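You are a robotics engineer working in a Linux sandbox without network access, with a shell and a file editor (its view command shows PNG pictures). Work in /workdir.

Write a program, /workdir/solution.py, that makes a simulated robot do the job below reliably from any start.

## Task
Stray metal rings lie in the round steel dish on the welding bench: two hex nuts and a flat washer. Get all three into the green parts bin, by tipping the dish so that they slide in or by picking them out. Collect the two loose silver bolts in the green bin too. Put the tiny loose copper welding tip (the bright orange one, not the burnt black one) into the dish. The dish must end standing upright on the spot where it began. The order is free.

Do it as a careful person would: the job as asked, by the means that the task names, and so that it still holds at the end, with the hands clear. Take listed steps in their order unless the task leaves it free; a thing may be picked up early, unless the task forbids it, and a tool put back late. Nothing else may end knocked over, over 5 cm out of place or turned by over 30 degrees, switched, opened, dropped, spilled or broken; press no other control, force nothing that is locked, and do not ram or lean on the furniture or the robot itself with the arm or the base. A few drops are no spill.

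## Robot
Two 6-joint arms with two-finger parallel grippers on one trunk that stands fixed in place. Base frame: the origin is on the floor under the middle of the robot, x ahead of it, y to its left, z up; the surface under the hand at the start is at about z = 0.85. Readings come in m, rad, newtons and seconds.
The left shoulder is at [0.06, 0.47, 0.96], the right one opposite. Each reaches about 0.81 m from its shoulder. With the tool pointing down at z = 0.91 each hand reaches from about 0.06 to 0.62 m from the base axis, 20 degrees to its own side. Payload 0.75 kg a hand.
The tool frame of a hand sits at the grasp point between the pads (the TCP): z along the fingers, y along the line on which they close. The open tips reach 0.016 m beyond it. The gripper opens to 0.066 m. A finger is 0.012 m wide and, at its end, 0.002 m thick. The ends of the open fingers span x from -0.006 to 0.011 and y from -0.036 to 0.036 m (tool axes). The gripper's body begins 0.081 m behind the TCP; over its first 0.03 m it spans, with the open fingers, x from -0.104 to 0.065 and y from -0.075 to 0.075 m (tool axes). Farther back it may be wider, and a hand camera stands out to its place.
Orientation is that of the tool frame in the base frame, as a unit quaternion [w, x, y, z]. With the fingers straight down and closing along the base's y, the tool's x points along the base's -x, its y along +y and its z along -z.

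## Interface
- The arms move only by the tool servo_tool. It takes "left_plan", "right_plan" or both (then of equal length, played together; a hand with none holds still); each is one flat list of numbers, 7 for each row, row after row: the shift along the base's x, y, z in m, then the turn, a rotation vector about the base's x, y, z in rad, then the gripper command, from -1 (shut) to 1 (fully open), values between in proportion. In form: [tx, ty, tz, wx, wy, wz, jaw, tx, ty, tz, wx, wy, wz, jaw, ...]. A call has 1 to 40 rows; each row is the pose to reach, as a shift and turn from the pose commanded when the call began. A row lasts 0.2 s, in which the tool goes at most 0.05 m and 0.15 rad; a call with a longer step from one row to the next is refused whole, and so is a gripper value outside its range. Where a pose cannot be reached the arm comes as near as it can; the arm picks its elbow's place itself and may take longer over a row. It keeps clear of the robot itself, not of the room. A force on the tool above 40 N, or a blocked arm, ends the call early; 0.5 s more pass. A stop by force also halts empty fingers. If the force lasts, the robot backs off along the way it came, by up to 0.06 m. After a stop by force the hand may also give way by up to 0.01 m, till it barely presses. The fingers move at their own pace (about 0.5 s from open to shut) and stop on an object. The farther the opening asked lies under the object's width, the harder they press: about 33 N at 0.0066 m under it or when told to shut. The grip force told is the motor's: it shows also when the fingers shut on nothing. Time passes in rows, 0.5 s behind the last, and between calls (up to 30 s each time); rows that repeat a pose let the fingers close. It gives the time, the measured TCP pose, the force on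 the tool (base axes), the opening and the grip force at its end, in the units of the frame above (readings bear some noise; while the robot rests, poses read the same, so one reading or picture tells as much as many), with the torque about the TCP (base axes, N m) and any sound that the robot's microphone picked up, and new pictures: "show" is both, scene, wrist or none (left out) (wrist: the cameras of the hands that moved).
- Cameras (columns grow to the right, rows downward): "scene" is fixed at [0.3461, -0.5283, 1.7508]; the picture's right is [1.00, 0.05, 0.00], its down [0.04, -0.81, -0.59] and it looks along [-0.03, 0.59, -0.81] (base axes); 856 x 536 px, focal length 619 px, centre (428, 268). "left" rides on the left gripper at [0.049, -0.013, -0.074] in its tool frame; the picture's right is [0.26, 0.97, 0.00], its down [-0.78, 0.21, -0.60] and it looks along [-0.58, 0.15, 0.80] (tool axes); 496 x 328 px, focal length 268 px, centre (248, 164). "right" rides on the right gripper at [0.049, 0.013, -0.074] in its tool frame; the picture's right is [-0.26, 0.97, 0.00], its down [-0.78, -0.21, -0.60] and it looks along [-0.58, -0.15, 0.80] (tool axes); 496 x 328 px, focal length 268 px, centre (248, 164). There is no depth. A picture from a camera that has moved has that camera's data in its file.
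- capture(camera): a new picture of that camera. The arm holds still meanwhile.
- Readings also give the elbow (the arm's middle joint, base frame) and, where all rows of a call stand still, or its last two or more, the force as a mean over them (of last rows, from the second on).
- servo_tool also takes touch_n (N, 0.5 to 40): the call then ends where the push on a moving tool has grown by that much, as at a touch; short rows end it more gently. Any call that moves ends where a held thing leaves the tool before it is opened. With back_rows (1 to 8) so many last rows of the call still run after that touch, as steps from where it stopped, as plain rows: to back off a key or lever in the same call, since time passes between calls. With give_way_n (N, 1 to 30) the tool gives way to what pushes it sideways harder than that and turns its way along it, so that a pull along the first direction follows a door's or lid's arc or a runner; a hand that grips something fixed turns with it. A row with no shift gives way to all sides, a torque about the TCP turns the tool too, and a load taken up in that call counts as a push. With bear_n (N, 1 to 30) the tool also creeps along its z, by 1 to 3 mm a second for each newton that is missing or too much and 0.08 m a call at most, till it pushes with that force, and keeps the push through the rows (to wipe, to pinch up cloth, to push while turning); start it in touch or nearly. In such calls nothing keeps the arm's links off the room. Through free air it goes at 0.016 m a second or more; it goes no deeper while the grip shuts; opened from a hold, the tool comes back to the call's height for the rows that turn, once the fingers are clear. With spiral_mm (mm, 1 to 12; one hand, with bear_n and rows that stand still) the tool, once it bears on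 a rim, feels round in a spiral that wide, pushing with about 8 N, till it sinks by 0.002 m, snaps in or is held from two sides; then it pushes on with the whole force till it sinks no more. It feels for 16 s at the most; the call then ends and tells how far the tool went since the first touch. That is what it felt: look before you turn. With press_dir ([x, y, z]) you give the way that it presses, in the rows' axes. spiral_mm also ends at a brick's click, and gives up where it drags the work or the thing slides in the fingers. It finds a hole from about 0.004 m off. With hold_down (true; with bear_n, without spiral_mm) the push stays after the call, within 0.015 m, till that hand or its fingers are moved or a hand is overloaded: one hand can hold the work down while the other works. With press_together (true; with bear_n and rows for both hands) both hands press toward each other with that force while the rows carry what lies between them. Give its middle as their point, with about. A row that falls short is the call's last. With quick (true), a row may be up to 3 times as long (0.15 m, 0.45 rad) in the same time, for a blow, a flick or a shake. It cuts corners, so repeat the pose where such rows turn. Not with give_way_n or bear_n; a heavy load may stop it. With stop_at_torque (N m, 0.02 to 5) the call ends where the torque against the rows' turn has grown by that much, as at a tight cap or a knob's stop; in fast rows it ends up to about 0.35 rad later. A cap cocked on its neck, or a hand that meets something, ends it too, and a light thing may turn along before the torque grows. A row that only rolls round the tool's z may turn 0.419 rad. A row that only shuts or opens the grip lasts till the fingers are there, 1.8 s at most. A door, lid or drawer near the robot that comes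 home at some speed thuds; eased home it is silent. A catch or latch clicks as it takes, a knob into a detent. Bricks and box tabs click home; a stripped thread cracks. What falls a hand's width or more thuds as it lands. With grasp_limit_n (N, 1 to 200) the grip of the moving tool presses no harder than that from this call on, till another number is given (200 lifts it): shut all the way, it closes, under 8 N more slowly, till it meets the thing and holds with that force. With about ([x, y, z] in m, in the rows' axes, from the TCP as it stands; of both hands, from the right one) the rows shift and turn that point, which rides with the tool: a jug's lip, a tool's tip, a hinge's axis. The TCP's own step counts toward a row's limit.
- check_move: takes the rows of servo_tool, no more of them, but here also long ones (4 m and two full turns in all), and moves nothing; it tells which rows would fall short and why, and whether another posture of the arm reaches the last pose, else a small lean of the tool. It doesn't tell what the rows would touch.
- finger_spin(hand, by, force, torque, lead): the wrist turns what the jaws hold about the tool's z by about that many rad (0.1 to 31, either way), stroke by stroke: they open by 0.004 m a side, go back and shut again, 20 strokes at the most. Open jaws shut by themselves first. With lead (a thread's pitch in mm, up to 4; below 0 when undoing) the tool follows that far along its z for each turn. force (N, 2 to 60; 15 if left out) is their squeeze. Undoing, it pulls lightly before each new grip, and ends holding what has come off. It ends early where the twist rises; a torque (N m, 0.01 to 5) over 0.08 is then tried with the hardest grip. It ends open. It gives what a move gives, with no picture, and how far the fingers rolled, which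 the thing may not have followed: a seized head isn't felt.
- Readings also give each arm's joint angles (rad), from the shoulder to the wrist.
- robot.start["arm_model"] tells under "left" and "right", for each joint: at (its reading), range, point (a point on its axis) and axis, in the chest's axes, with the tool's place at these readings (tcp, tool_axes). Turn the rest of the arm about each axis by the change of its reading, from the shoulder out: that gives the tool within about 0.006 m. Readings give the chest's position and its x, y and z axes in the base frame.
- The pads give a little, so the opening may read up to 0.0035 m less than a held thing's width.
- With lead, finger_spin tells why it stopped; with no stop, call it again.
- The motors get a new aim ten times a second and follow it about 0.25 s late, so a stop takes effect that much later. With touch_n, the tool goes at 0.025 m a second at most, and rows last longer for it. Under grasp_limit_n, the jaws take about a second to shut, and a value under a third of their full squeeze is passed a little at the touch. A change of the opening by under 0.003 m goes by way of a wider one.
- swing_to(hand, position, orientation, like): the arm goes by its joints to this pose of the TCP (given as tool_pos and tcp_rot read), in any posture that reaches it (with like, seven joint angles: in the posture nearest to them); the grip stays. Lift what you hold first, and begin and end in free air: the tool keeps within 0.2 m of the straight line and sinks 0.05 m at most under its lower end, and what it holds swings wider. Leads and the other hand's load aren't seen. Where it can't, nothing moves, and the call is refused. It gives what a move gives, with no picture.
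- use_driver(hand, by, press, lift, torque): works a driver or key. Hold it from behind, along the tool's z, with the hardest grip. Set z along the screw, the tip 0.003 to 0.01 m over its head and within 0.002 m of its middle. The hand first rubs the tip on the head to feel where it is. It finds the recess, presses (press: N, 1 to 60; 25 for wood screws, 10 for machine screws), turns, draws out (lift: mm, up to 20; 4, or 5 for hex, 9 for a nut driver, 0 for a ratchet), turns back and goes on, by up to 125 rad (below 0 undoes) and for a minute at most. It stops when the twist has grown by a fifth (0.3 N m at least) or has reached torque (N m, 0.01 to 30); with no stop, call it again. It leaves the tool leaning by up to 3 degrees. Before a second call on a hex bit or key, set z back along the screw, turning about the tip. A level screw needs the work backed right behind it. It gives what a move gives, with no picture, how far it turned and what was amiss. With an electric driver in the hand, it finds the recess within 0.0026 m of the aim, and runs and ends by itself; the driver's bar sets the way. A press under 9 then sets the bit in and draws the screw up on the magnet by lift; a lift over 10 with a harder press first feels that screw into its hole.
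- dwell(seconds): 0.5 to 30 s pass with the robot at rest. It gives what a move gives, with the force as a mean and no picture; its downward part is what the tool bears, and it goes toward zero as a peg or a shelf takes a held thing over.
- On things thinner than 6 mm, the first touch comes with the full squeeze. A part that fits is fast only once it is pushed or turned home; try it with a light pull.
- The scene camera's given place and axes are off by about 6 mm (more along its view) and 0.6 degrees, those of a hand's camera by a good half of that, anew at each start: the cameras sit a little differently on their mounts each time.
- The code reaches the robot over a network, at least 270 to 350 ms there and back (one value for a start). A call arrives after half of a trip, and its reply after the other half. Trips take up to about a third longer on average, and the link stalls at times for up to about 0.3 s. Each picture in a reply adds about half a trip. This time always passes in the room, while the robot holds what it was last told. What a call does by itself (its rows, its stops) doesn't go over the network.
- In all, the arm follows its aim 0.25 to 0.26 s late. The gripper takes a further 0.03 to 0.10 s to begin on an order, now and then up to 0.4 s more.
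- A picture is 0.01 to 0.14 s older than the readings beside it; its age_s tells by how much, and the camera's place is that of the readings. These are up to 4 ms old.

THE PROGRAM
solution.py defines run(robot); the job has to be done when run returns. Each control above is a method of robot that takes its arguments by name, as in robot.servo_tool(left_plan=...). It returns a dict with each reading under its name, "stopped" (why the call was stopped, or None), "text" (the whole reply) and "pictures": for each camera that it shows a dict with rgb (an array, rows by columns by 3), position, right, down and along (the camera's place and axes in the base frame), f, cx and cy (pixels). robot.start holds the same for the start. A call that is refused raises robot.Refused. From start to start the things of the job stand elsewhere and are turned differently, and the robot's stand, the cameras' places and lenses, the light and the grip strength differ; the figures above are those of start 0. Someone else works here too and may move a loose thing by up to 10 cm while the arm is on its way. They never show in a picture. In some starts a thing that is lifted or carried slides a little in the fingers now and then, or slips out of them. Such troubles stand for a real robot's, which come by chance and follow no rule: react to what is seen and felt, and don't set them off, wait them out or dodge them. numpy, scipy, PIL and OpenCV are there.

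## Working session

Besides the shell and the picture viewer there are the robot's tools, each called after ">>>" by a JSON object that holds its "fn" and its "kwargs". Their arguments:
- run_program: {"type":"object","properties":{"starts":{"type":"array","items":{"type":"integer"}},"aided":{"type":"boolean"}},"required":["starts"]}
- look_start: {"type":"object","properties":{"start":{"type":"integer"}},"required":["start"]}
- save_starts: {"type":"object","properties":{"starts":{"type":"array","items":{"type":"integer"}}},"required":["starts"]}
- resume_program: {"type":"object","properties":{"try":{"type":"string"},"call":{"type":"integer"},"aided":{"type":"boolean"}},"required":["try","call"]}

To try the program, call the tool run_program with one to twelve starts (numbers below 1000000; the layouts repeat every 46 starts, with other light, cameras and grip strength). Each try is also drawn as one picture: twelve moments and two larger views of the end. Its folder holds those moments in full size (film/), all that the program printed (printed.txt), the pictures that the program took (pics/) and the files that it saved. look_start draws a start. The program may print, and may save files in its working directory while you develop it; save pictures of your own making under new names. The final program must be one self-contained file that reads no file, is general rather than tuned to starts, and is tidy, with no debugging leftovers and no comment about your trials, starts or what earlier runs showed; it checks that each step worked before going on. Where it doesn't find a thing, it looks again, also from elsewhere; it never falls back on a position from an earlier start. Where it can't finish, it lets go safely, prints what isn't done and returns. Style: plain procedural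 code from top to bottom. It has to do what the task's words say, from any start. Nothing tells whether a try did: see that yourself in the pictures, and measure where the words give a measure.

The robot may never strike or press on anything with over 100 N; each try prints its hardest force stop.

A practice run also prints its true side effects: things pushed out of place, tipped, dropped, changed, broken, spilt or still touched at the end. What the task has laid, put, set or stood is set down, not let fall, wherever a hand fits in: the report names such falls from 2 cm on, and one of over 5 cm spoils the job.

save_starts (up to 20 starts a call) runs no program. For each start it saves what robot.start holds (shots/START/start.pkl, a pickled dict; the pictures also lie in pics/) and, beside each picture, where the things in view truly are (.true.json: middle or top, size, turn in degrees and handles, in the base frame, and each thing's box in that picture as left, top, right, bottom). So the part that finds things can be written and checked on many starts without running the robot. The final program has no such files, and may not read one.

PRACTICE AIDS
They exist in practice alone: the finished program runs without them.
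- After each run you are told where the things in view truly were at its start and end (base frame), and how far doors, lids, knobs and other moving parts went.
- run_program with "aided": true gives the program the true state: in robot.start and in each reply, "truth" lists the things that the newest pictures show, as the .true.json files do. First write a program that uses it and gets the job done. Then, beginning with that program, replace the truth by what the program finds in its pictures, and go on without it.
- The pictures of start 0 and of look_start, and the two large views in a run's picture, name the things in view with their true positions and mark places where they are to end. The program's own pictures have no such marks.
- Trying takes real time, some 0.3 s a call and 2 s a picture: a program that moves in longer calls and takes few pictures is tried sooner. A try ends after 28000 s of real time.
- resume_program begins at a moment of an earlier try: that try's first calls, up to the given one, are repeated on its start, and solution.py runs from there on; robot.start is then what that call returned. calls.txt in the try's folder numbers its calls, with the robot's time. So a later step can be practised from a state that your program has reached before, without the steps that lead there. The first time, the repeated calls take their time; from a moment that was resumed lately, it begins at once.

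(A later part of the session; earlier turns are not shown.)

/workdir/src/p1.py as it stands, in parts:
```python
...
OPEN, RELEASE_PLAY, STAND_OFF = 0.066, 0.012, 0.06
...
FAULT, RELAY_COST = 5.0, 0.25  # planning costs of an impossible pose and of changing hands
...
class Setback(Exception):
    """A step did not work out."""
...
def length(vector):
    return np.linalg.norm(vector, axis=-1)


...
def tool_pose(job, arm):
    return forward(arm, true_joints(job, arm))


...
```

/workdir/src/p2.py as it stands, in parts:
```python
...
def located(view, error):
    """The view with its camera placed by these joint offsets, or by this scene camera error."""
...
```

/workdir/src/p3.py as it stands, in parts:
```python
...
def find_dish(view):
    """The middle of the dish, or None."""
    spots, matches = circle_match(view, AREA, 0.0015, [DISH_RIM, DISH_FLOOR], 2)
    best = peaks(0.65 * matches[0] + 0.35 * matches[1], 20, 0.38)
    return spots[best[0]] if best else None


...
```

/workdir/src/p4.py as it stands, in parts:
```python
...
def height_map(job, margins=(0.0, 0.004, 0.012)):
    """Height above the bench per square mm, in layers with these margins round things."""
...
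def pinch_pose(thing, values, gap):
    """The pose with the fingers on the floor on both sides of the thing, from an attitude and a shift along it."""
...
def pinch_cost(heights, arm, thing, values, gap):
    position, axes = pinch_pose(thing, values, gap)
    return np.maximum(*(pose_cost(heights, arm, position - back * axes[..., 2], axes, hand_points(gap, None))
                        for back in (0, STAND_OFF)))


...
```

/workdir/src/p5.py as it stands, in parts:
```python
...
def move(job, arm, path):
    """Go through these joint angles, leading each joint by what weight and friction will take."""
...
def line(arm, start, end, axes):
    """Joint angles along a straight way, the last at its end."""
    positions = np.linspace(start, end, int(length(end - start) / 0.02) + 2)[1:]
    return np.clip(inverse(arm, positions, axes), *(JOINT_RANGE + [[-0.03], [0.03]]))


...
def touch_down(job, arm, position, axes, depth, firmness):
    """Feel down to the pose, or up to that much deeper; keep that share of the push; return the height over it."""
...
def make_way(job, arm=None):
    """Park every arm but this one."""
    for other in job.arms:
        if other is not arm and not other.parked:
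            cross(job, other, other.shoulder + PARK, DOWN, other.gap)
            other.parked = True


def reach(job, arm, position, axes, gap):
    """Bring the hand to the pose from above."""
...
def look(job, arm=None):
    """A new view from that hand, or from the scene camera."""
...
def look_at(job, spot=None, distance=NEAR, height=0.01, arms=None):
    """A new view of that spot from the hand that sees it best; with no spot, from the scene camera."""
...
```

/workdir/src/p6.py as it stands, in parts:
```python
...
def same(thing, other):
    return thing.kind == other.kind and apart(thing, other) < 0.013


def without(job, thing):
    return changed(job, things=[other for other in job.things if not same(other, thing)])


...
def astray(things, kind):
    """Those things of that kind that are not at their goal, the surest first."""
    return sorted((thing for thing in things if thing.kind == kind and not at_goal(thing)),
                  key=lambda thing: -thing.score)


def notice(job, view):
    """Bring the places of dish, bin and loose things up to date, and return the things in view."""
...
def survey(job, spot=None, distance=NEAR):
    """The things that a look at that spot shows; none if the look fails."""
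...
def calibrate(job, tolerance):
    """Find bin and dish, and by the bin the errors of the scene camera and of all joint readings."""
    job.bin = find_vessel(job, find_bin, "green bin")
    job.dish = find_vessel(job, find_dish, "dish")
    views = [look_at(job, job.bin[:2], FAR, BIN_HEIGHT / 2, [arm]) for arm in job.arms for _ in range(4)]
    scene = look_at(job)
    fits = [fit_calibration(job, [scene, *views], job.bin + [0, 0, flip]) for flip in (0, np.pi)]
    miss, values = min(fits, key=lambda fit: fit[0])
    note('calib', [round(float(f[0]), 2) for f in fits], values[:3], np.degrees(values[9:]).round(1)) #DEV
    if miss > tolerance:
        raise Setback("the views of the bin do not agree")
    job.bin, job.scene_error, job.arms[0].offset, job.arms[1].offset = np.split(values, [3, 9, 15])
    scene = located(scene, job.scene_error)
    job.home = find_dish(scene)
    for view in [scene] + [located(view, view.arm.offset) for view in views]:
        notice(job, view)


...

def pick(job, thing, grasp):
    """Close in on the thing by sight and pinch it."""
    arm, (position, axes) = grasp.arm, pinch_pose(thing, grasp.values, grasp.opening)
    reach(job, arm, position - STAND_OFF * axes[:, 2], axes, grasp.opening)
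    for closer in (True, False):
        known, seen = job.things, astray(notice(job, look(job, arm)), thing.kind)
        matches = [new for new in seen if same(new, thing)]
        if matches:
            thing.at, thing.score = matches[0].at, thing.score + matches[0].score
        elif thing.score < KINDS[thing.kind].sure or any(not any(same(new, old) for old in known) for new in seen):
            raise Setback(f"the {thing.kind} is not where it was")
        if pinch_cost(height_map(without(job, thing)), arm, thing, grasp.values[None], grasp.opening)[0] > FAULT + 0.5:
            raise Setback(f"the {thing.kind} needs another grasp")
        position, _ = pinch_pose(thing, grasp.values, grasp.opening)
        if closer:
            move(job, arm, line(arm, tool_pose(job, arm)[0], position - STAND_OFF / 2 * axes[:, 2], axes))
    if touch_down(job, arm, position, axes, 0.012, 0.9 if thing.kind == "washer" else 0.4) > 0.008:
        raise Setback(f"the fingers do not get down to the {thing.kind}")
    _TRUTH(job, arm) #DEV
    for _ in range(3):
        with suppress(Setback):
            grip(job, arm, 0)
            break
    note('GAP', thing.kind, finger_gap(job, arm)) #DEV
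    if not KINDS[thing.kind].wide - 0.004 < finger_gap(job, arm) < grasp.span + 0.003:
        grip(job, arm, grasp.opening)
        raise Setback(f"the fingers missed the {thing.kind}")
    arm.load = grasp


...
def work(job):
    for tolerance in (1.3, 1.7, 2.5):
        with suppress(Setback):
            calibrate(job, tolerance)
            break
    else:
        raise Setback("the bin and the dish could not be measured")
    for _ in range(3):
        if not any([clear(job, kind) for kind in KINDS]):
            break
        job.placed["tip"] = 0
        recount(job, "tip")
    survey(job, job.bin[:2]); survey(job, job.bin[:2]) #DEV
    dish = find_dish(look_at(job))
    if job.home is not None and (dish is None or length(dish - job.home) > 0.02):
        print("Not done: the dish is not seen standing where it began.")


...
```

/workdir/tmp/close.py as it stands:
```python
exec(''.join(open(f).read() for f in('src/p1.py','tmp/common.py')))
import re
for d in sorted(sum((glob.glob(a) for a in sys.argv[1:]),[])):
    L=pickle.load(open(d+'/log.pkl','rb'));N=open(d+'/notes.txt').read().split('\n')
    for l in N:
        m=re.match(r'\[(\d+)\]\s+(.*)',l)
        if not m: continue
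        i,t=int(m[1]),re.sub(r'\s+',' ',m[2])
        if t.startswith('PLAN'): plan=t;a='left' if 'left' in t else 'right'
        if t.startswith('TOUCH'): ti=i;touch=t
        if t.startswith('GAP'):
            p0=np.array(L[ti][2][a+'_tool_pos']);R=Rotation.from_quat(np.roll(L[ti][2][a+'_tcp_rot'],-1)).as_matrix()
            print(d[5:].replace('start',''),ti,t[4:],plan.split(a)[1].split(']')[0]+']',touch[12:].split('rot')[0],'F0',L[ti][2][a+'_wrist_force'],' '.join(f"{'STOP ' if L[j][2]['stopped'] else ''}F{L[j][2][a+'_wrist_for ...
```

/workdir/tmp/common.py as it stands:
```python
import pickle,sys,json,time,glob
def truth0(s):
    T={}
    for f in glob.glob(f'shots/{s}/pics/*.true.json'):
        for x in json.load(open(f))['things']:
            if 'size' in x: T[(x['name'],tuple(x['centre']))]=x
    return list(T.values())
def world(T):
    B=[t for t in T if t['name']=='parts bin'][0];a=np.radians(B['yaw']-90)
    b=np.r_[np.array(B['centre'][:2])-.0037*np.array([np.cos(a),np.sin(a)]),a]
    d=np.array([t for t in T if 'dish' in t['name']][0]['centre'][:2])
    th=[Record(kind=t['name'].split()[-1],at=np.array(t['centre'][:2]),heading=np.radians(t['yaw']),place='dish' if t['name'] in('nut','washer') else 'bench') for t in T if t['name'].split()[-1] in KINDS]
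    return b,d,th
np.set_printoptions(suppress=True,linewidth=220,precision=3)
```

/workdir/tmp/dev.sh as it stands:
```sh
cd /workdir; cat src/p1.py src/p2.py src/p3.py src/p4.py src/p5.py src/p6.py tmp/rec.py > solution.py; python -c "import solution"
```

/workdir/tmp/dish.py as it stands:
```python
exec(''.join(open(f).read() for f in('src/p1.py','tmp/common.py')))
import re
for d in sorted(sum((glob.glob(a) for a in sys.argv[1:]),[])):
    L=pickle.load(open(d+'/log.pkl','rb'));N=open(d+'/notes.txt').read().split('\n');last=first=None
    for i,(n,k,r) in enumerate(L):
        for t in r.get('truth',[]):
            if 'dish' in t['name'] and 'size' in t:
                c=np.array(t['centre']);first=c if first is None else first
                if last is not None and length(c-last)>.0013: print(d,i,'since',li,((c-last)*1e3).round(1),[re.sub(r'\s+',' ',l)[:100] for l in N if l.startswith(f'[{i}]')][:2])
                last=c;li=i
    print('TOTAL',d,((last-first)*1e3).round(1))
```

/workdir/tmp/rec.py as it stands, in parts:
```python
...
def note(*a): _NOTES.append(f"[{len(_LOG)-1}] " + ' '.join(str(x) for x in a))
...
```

```bash
cd /workdir; python tmp/rep.py 'runs/012*'; python tmp/dish.py 'runs/012*' | grep TOTAL; grep "SEEN None" runs/012_start5/notes.txt | cut -c1-60; python tmp/close.py 'runs/012*' | sed 's/  */ /g' | sort -k3,3 -s
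```

```text
== runs/012_start10 calls 315 views 17 plans 6 miss [1.4 2.4 5.1] binchk min 87 worst [142   0] ['[0.72, 2.14]']
  70    truth dish moved [4. 0. 0.] to [ 0.374 -0.265  0.871]
== runs/012_start11 calls 370 views 19 plans 8 miss [1.5 2.7 5. ] binchk min 201 worst [228   0] ['[0.82, 2.22]']
  95    truth nut moved [-19.  52.   0.] to [ 0.375 -0.357  0.868]
  96 SETBACK the nut is not where it was
== runs/012_start12 calls 292 views 17 plans 6 miss [2.  3.7 5.6] binchk min 190 worst [225   0] ['[1.05, 2.03]']
  61    truth dish moved [3. 0. 0.] to [ 0.373 -0.197  0.871]
  112 PLAN nut [ 0.346 -0.2145] right [33. 8. -1.] 0.0 0.033 0.07 bin [0.3749 0.134 ] [ 91. -25. -19.] 0.023 0.36
== runs/012_start2 calls 337 views 18 plans 7 miss [1.3 2.7 6.5] binchk min 204 worst [245   0] ['[0.88, 1.77]']
  87 PLAN nut [ 0.345 -0.2175] right [-162. 0. 0.] 0.0 0.033 0.08 bin [0.4787 0.0384] [ 35. -24. 1.] 0.003 0.1
  95    truth nut moved [33. 31.  0.] to [ 0.381 -0.186  0.868]
  107 SETBACK the fingers missed the nut | TOUCH 0.012 [ 0.2 0.2 -4.4] 1.5 rot [0. 0.2 0.2] GAP nut 0.0
  250 !! servo_tool stopped in row 1 (left hand): the force on the tool passed its limit at 40 N (the read
  323    truth nut moved [ 108.  192. -178.] to [0.487 0.002 0.861]
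== runs/012_start5 calls 311 views 17 plans 6 miss [1.8 3.5 4.9] binchk min 155 worst [207   0] ['[0.71, 1.86]']
== runs/012_start6 calls 363 views 21 plans 7 miss [1.6 3.  5.6] binchk min 43 worst [118   5] ['[0.98, 2.22]']
  145    truth dish moved [2. 2. 0.] to [ 0.422 -0.215  0.871]
  208 PLAN bolt [0.3873 0.2506] left [123. 1. -0.] 0.0 0.038 0.05 bin [0.4157 0.0258] [18. 1. 1.] 0.008 0.1
  216    truth bolt moved [26. 57.  0.] to [0.402 0.305 0.859]
  227 SETBACK the fingers missed the bolt | TOUCH 0.012 [-0.2 0.7 -2.3] 3.0 rot [-0.3 0.3 0.1] GAP bolt 0.0
  349    truth bolt moved [ -19. -242. -161.] to [0.383 0.063 0.863]
== runs/012_start8 calls 290 views 17 plans 6 miss [1.5 2.6 7.6] binchk min 153 worst [161   0] ['[0.81, 2.11]']
  59    truth dish moved [4. 1. 0.] to [ 0.435 -0.149  0.871]
  115 PLAN nut [ 0.46 -0.1715] right [146. 1. 0.] 0.0 0.033 0.05 bin [0.3648 0.1391] [ 94. -29. -11.] 0.016 0.41
== runs/012_start9 calls 349 views 19 plans 8 miss [1.6 2.9 6.5] binchk min 170 worst [213 203] ['[0.9, 1.87]']
  56    truth bin moved [-73.  34.   0.] to [0.458 0.176 0.912]
  60 SETBACK the bin has been moved
  70 move left 5 miss [ 1.5 1.3 17.4] lag [ 1. -26. 5. 0. -12. 1.] [1 0 1 1 0 0] [10.2, -15.2, 6.3] 0.0381
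  205 SETBACK stopped in row 9 (left hand): the held thing left the tool; the commanded pose is now the measured one
TOTAL runs/012_start10 [5. 0. 0.]
TOTAL runs/012_start11 [-1.  0.  0.]
TOTAL runs/012_start12 [3. 1. 0.]
TOTAL runs/012_start2 [-1.  0.  0.]
TOTAL runs/012_start5 [2. 0. 0.]
TOTAL runs/012_start6 [2. 2. 0.]
TOTAL runs/012_start8 [4. 1. 0.]
TOTAL runs/012_start9 [0. 0. 0.]
[45] SEEN None dish [ 0.4225 -0.194 ] bolt bench [0.269 0.10
[84] SEEN None dish [ 0.424 -0.194] bolt bench [0.269 0.108]
[125] SEEN None dish [ 0.424 -0.194] bolt bench [0.268 0.108
[166] SEEN None dish [ 0.421  -0.1955] bolt bench [0.268 0.1
[206] SEEN None dish [ 0.421  -0.1955] bolt bench [0.49  0.2
[241] SEEN None dish [ 0.421  -0.1955] tip bench [ 0.656 -0.
[284] SEEN None dish None tip dish [ 0.42  -0.192] 0.86; nut
012_10 188 bolt 0.0084 [-164. 1. 0.] [ 0.6 0.9 -2.1] 4.0 F0 [1.1, 0.6, 14.9] F[1.0, -1.5, 11.6] d[0. 0. 0.1] g0.0385 F[-5.0, 5.1, 9.6] d[-0.5 1.9 0. ] g0.0084
012_10 229 bolt 0.0084 [61. -1. -0.] [ 0.6 -0.2 -2. ] 4.0 F0 [-0.5, 2.9, 15.4] F[-2.7, 3.0, 11.0] d[-0.1 0. 0.1] g0.0384 F[2.1, -0.1, 14.7] d[-1.5 0.1 -0.2] g0.0084
012_11 201 bolt 0.0084 [ 31. -25. 1.] [ 0.6 1.3 -5.6] 4.1 F0 [-2.1, -5.4, 6.8] F[-8.1, -24.7, 2.2] d[0. 0. 0.] g0.0384 F[-3.9, -10.3, 3.6] d[ 0.6 -0.4 -0.1] g0.0084
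012_11 235 bolt 0.0084 [90. -0. 0.] [-0.5 -0.8 -1.8] 4.6 F0 [-3.9, 3.1, 10.3] F[-1.9, 2.9, 8.8] d[0.1 0. 0. ] g0.0384 F[-2.5, 2.8, 9.7] d[-1.7 -1.2 0. ] g0.0084
012_11 279 bolt 0.0084 [-166. 12. -1.] [ 1.2 0.8 -5.6] 2.7 F0 [11.2, 26.8, 13.9] F[-2.6, -8.2, 4.8] d[ 0.1 -0.1 -0.2] g0.0376 F[-0.5, -4.1, 7.4] d[ 0.5 -2.4 -0.4] g0.0084
012_12 164 bolt 0.0084 [106. 1. 0.] [ 1. 0.1 -3.8] 4.0 F0 [8.1, -3.7, 11.4] F[5.0, -2.5, 9.4] d[0. 0. 0.] g0.0384 F[-3.1, 0.4, 7.1] d[-0.4 -0.2 0. ] g0.0084
012_12 205 bolt 0.0084 [101. 5. -0.] [-0.1 0.7 -2. ] 2.7 F0 [2.0, -0.9, 19.7] F[5.1, -5.3, 13.2] d[-0.1 0.1 0.1] g0.0381 F[1.6, -3.0, 12.1] d[-1.7 0. -0.1] g0.0084
012_2 214 bolt 0.0086 [-159. -0. 0.] [ 0. -0.7 -1.9] 3.7 F0 [0.4, 0.6, 21.5] F[1.5, 0.9, 13.1] d[-0.1 0. 0. ] g0.0387 F[0.6, 2.1, 12.4] d[-0.6 1.4 0.1] g0.0086
012_2 248 bolt 0.0083 [111. 1. -0.] [-0.1 0.2 -2.2] 3.5 F0 [2.1, 1.4, 23.2] F[-0.3, 2.9, 17.2] d[0. 0.1 0. ] g0.0381 STOP F[-1.4, 1.1, -1.2] d[-1.7 -1.1 0.1] g0.0112 F[2.2, 0.4, -0.1] d[-2. -1.4 0.1] g0.0083
012_5 189 bolt 0.0084 [70. 15. -1.] [-0.1 -0.2 -2. ] 5.5 F0 [2.3, -0.1, 19.5] F[-2.8, 5.8, 12.6] d[-0.2 0.2 0. ] g0.0388 F[-3.3, 3.0, 9.4] d[-3.3 0.2 -0.1] g0.0084
012_5 223 bolt 0.0084 [130. 2. -0.] [-0.2 -0. -3.4] 4.5 F0 [-11.8, 7.1, 6.5] F[-6.7, 4.4, 4.5] d[-0.2 0.1 0. ] g0.0378 F[2.3, -3.3, 10.6] d[-2.4 -2.5 -0.3] g0.0084
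012_6 184 bolt 0.0083 [117. 15. 4.] [-0.5 -0.6 -2.7] 5.2 F0 [-17.7, 11.8, 5.0] F[-14.2, 9.5, 2.1] d[ 1.3 -0.3 0.1] g0.0379 F[20.3, -11.0, 10.8] d[ 3.6 0.9 -1.5] g0.0083
012_6 224 bolt 0.0 [123. 1. -0.] [-0.2 0.7 -2.3] 3.0 F0 [-1.4, 1.2, 13.8] F[-3.9, 2.4, 9.0] d[0. 0. 0.] g0.0379 F[-2.4, 1.6, 7.8] d[-0.4 -0.1 0. ] g0.0
012_6 278 bolt 0.0084 [-69. -7. -0.] [ 1.4 -0.3 -2.7] 2.8 F0 [6.6, -2.3, 17.2] F[3.3, -1.6, 12.0] d[0. 0. 0.] g0.0376 F[-0.4, -0.1, 8.1] d[-0.1 0.1 0.1] g0.0084
012_8 168 bolt 0.0084 [-144. -0. 0.] [ 0.9 0.2 -2.3] 4.6 F0 [6.3, -3.1, 18.3] F[4.5, -3.2, 13.8] d[-0.1 0.1 0.1] g0.0386 F[1.7, 0.3, 14.7] d[-0.9 3. 0.1] g0.0084
012_8 208 bolt 0.0084 [152. 8. 1.] [ 1.3 -0.4 -1.3] 2.1 F0 [1.3, -2.1, 19.1] F[-0.3, 2.1, 12.1] d[0. 0. 0.] g0.0382 F[0.7, 1.9, 8.1] d[0.6 0.9 0.2] g0.0084
012_9 202 bolt 0.0083 [103. 0. -0.] [ 0.1 0.1 -1.5] 2.0 F0 [0.3, 1.6, 12.8] F[0.5, 1.1, 12.2] d[0. 0. 0.] g0.0382 F[1.0, -2.0, 14.9] d[-0.6 -0.7 -0.2] g0.0083
012_9 233 bolt 0.0083 [-114. -7. 0.] [-0.1 0. -1.7] 3.5 F0 [1.2, -1.3, 17.2] F[2.6, -1.5, 13.4] d[0. 0. 0.] g0.0384 F[1.9, -1.5, 14.3] d[-0.8 0.6 0. ] g0.0083
012_9 266 bolt 0.0083 [-174. 0. -0.] [ 0.9 1.3 -1.7] 2.0 F0 [0.9, 1.5, 13.8] F[-0.6, 0.7, 10.4] d[ 0. 0. -0.1] g0.0377 F[3.8, -0.6, 11.0] d[ 0.4 -0.2 0. ] g0.0083
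012_10 109 nut 0.0153 [35. 9. 0.] [-0. 0.2 -3. ] 3.5 F0 [-0.9, -1.4, 14.0] F[1.4, -0.4, 8.9] d[0. 0. 0.] g0.0326 F[2.6, 4.1, 8.4] d[-0.5 1. 0.1] g0.0153
012_10 148 nut 0.0171 [-53. -2. 0.] [ 0.5 -0.6 -3.5] 3.0 F0 [1.9, 0.8, 11.8] F[-2.6, -0.5, 7.9] d[0.1 0. 0. ] g0.0332 F[-6.6, -2.5, 3.3] d[-0.2 -0.3 0. ] g0.0171
012_11 116 nut 0.0156 [-140. -0. 0.] [ 0.5 -0.2 -2.3] 2.0 F0 [4.5, -2.6, 19.8] F[4.0, 0.3, 9.1] d[-0.1 0.1 0.1] g0.0331 F[3.6, 0.5, 16.1] d[-1.7 2.2 0. ] g0.0156
012_11 158 nut 0.0152 [-101. 4. -1.] [ 0.7 0.6 -3.4] 3.0 F0 [3.7, 1.4, 18.5] F[-2.3, -1.1, 12.8] d[0. 0. 0.] g0.0323 F[-2.3, -0.4, 8.5] d[ 1. -0.1 0.4] g0.0152
012_12 93 nut 0.0151 [149. -0. -0.] [ 1. 0.6 -2.8] 2.0 F0 [4.9, 1.3, 15.5] F[7.8, 3.8, 15.1] d[0. 0. 0.] g0.0325 F[2.6, 0.2, 11.6] d[-0.3 -0.3 0.1] g0.0151
012_12 124 nut 0.0154 [33. 8. -1.] [ 0.6 -0.3 -3. ] 2.2 F0 [4.2, 2.6, 15.8] F[2.7, 2.2, 7.5] d[-0.1 0. 0. ] g0.0328 F[-1.9, -0.5, 6.9] d[-0.7 0.7 0.2] g0.0154
012_2 104 nut 0.0 [-162. 0. 0.] [ 0.2 0.2 -4.4] 1.5 F0 [5.3, 5.6, 13.6] F[2.8, 3.6, 10.3] d[ 0. -0.1 0. ] g0.0326 F[0.0, 2.5, 7.7] d[-0.6 0.8 0.2] g0.0
012_2 133 nut 0.0154 [-36. -4. -0.] [ 0.8 -0.1 -5.1] 2.0 F0 [4.3, 2.4, 13.0] F[2.1, 0.7, 11.3] d[0. 0. 0.] g0.0326 F[7.1, 5.6, 12.7] d[0.9 0.7 0. ] g0.0154
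012_2 175 nut 0.0173 [-171. 1. 0.] [-0.3 1.1 -5. ] 3.5 F0 [3.6, 4.2, 11.6] F[1.3, 1.7, 8.7] d[0. 0. 0.] g0.033 F[-2.1, -1.9, 5.8] d[ 0.2 -0.9 -0.1] g0.0173
012_5 107 nut 0.0156 [147. 0. -0.] [-0.2 -0.5 -3.1] 4.0 F0 [-4.4, -4.6, 14.2] F[-1.4, -1.7, 11.7] d[0.1 0.1 0. ] g0.0322 F[3.6, 1.3, 12.6] d[0.8 1. 0.1] g0.0156
012_5 148 nut 0.0156 [37. 8. -1.] [ 0.2 -0.4 -3.2] 3.9 F0 [1.9, -0.8, 16.6] F[4.1, 3.0, 14.8] d[0. 0. 0.] g0.0328 F[-0.8, 1.6, 9.2] d[-1.7 2.3 0.2] g0.0156
012_6 103 nut 0.0154 [35. 8. -0.] [ 0.2 0.5 -3.3] 1.5 F0 [9.8, 7.5, 14.5] F[-1.3, 0.8, 8.8] d[0.1 0. 0.1] g0.033 F[3.5, 2.8, 9.9] d[ 0.9 -1. 0.2] g0.0154
012_6 143 nut 0.0153 [141. 0. -0.] [ 0.8 1. -2.7] 4.0 F0 [0.7, 0.5, 14.0] F[1.5, 1.3, 11.0] d[0. 0. 0.] g0.0334 F[4.1, 2.2, 11.2] d[ 0. -0.7 0. ] g0.0153
012_8 92 nut 0.0154 [36. 11. -0.] [ 0.2 0.3 -2.8] 3.7 F0 [5.7, 5.6, 13.4] F[8.5, 6.9, 10.1] d[0. 0. 0.1] g0.0324 F[2.1, 2.5, 7.3] d[-1. 1.1 0.1] g0.0154
012_8 127 nut 0.0151 [146. 1. 0.] [ 0.1 -0.7 -3.3] 3.4 F0 [5.8, 3.7, 13.5] F[-0.4, 0.6, 10.1] d[0.1 0.1 0. ] g0.0329 F[3.1, 2.8, 10.2] d[0.3 0.1 0. ] g0.0151
012_9 119 nut 0.0153 [-89. -36. 0.] [ 1.1 -0.7 -2.8] 3.9 F0 [12.5, -16.9, 9.4] F[9.0, -10.3, 8.6] d[-0.2 0.2 0.2] g0.0328 F[-1.9, 3.2, 5.9] d[-0.3 0. 0.2] g0.0153
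012_9 162 nut 0.0155 [135. 38. 0.] [ 0.9 -0.8 -2.2] 3.9 F0 [11.9, -20.2, 8.6] F[-2.0, 4.9, 3.6] d[ 0.1 -0.1 0. ] g0.0332 F[0.5, -0.4, 4.0] d[0.4 0.4 0.3] g0.0155
012_10 270 tip 0.0064 [-27. -15. 2.] [ 0.9 0. -6.1] 2.8 F0 [13.2, 9.6, 11.5] F[-1.0, 0.0, 5.9] d[-0.1 0. 0. ] g0.0344 F[10.9, 7.7, 7.0] d[ 0.1 -0.4 -0.3] g0.0064
012_11 321 tip 0.0065 [134. -9. 0.] [ 0.6 0. -4.2] 4.4 F0 [11.1, 3.1, 15.4] F[3.6, 0.2, 11.4] d[-0.1 -0.1 0. ] g0.0327 F[8.2, 3.3, 9.4] d[ 0.8 -0.2 0. ] g0.0065
012_12 247 tip 0.0064 [ 99. -26. -5.] [-0. 0.7 -3.7] 5.3 F0 [-14.8, -10.3, 5.2] F[10.1, 4.9, 8.2] d[0.1 0. 0. ] g0.0342 F[1.9, 0.6, 4.7] d[ 0. -0.1 -0.1] g0.0064
012_2 289 tip 0.0058 [ 87. -34. -6.] [ 1. 0.3 -7.5] 4.5 F0 [14.5, 5.4, 6.7] F[-30.9, -13.3, -1.1] d[-0.1 -0.5 0.2] g0.0339 F[-23.8, -10.0, -0.3] d[-0.3 -0.4 0.7] g0.0058
012_5 264 tip 0.0066 [141. 23. -3.] [ 0.4 -0.4 -6.1] 4.3 F0 [7.9, 4.7, 11.7] F[0.4, 0.0, 10.2] d[0. 0. 0.] g0.035 F[-4.8, -3.2, 5.5] d[ 0.1 0.8 -0.3] g0.0066
012_6 316 tip 0.0056 [-104. 23. 3.] [ 0.6 0.4 -0.7] 5.1 F0 [1.0, -0.5, 4.5] F[-26.5, -7.7, -0.5] d[ 0.1 0. -1. ] g0.034 F[-9.7, -2.2, 1.8] d[0.6 0.4 0. ] g0.0056
012_8 248 tip 0.0058 [-102. 26. 5.] [-0.2 0.1 -3.3] 3.8 F0 [-3.6, -3.5, 7.6] F[5.2, 3.0, 6.4] d[0. 0. 0.] g0.0343 F[-6.2, -4.1, 4.0] d[ 0.8 0.1 -0.9] g0.0058
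012_9 308 tip 0.0058 [-167. 29. -4.] [ 0.6 0.1 -5.1] 5.7 F0 [4.5, 4.0, 7.6] F[-17.3, -13.4, 1.4] d[0. 0. 0.] g0.034 F[-7.1, -5.5, 4.0] d[-0.1 -0.1 -0.7] g0.0058
012_10 68 washer 0.0228 [-94. 0. 0.] [ 0.2 -0.9 -3.3] 3.5 F0 [-2.9, -4.1, 11.5] F[-3.3, -4.0, 11.6] d[0.1 0.1 0. ] g0.0382 F[-3.8, -3.9, 12.7] d[-1. 0.8 -0.2] g0.0228
012_11 65 washer 0.0224 [137. 0. -0.] [-0.1 -0. -3.3] 1.5 F0 [0.7, -1.2, 15.4] F[-0.2, -0.7, 15.1] d[ 0. 0. -0.1] g0.0384 F[-1.3, -2.6, 15.3] d[ 0.1 -0.3 -0.1] g0.0224
012_12 59 washer 0.0227 [-92. -0. 0.] [ 0.2 0.3 -3.2] 3.5 F0 [4.9, 4.3, 16.2] F[3.8, 5.0, 16.7] d[0.1 0. 0. ] g0.0384 F[-0.3, 0.8, 13.0] d[-0.7 0.8 -0.2] g0.0227
012_2 65 washer 0.023 [-91. 0. 0.] [ 1.8 0.4 -4.9] 3.5 F0 [5.3, 5.1, 15.5] F[3.8, 2.7, 15.8] d[0. 0.1 0. ] g0.0374 F[8.3, 5.5, 11.5] d[ 1.9 -0.2 0. ] g0.023
012_5 67 washer 0.0228 [-91. 3. 0.] [ 0.2 0. -3.4] 3.3 F0 [-0.2, 0.3, 11.7] F[-1.4, -0.1, 12.0] d[0. 0. 0.] g0.0384 F[-1.5, 0.4, 10.6] d[-0.4 0.6 0. ] g0.0228
012_6 64 washer 0.0223 [139. -1. -0.] [ 0.4 1.2 -3.2] 4.0 F0 [3.4, 3.2, 16.3] F[0.5, 1.5, 13.9] d[ 0. 0. -0.1] g0.0376 F[7.3, 6.6, 15.4] d[ 0.9 0.3 -0.3] g0.0223
012_8 57 washer 0.0228 [-95. 0. -0.] [-0. -0.4 -2.8] 4.0 F0 [2.2, -0.1, 15.3] F[-2.7, -5.0, 13.9] d[0.1 0.1 0.1] g0.0386 F[-5.0, -5.8, 9.4] d[-1.5 2.3 0.2] g0.0228
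012_9 79 washer 0.0221 [-51. -25. 3.] [ 1.1 -1.8 -3.1] 5.2 F0 [-5.1, 7.4, 4.0] F[-7.7, 13.4, 3.2] d[ 0. -0.1 -0.1] g0.0381 F[-5.1, 7.5, 3.9] d[-0.4 0. -0.5] g0.0221
```

View /workdir/runs/012_start5/film.png

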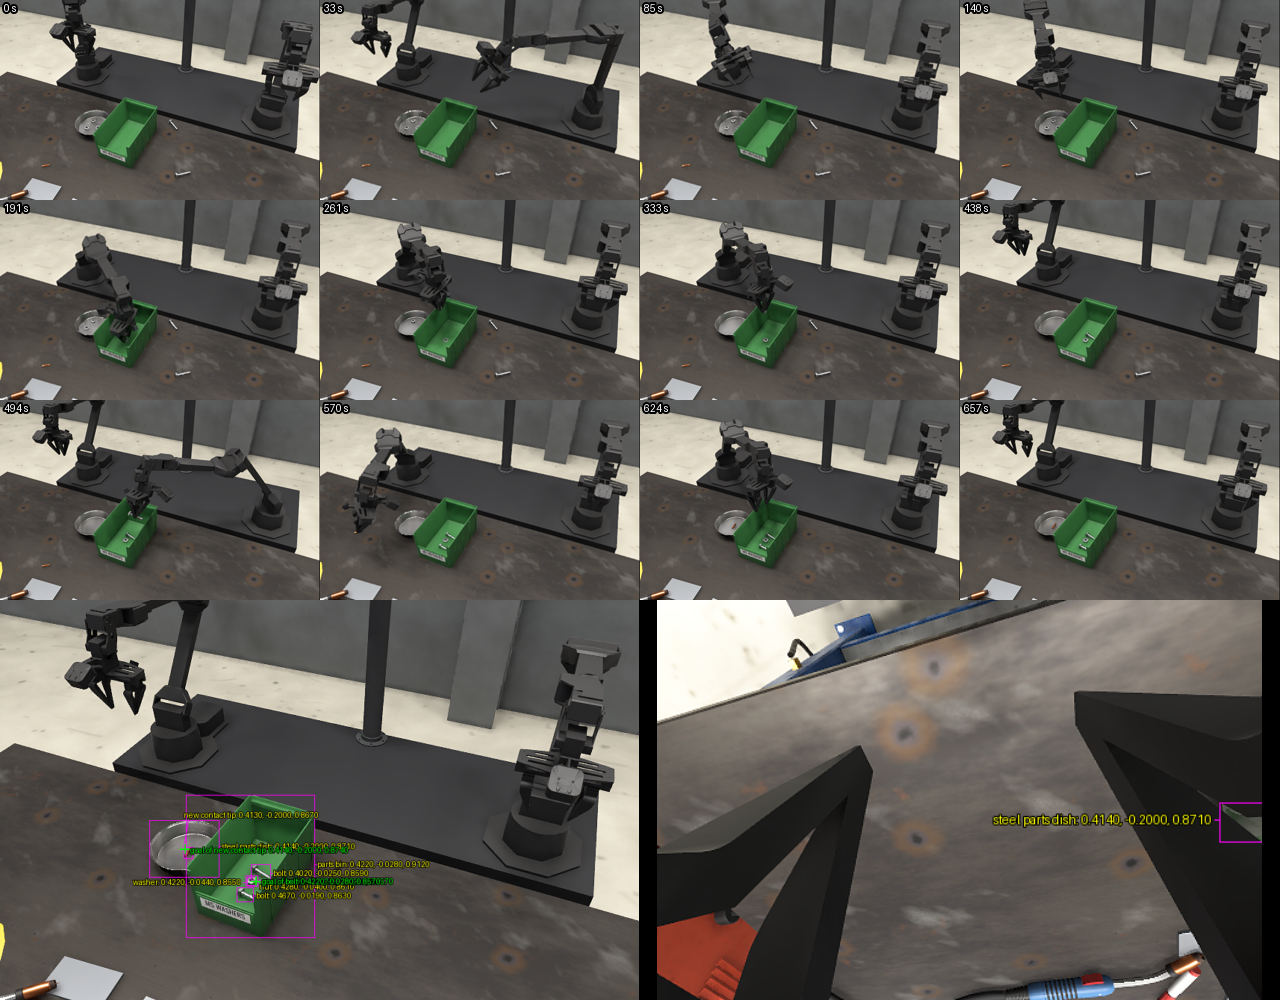

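```bash
cd /workdir; python - <<'E'
def sub(f,a,b):
    s=open(f).read();assert s.count(a)==1,(f,a,s.count(a));open(f,'w').write(s.replace(a,b))
s=open('src/p6.py').read()
old=s[s.index('def pick'):s.index('    if touch_down(job, arm, position, axes, 0.012')]
new='''def pick(job, thing, grasp, confirmed):
    """Close in on the thing by sight and pinch it, provided that a second look has confirmed its place."""
    arm, (position, axes) = grasp.arm, pinch_pose(thing, grasp.values, grasp.opening)
    reach(job, arm, position - STAND_OFF * axes[:, 2], axes, grasp.opening)
    for closer in (True, False):
        known, seen = job.things, astray(notice(job, look(job, arm)), thing.kind)
        matches = [new for new in seen if same(new, thing)]
        if matches:
            thing.at, confirmed = matches[0].at, True
        elif not (closer or confirmed) or any(not any(same(new, old) for old in known) for new in seen):
            raise Setback(f"the {thing.kind} is not seen where it was")
        if pinch_cost(height_map(without(job, thing)), arm, thing, grasp.values[None], grasp.opening)[0] > FAULT + 0.5:
            raise Setback(f"the {thing.kind} needs another grasp")
        position, _ = pinch_pose(thing, grasp.values, grasp.opening)
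        if closer:
            move(job, arm, line(arm, tool_pose(job, arm)[0], position - STAND_OFF / 2 * axes[:, 2], axes))
'''
open('src/p6.py','w').write(s.replace(old,new))
sub('src/p6.py','        pick(job, thing, grasp)\n','        pick(job, thing, grasp, any(length(thing.at - earlier) < 0.008 for earlier in trails[1:]))\n')
sub('src/p6.py','''    scene = located(scene, job.scene_error)
    job.home = find_dish(scene)
    for view in [scene] + [located(view, view.arm.offset) for view in views]:
        notice(job, view)
''','''    for view in [located(scene, job.scene_error)] + [located(view, view.arm.offset) for view in views]:
        notice(job, view)
    survey(job, job.dish)
    job.home = job.dish
''')
sub('src/p6.py','''    survey(job, job.bin[:2]); survey(job, job.bin[:2]) #DEV
    dish = find_dish(look_at(job))
    if job.home is not None and (dish is None or length(dish - job.home) > 0.02):
        print("Not done: the dish is not seen standing where it began.")
''','''    note('HOME', job.home, job.dish) #DEV
    if length(job.dish - job.home) > 0.02:
        print("Not done: the dish no longer stands where it began.")
    make_way(job)
''')
E
sh tmp/dev.sh
```

```text
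(no output)
```

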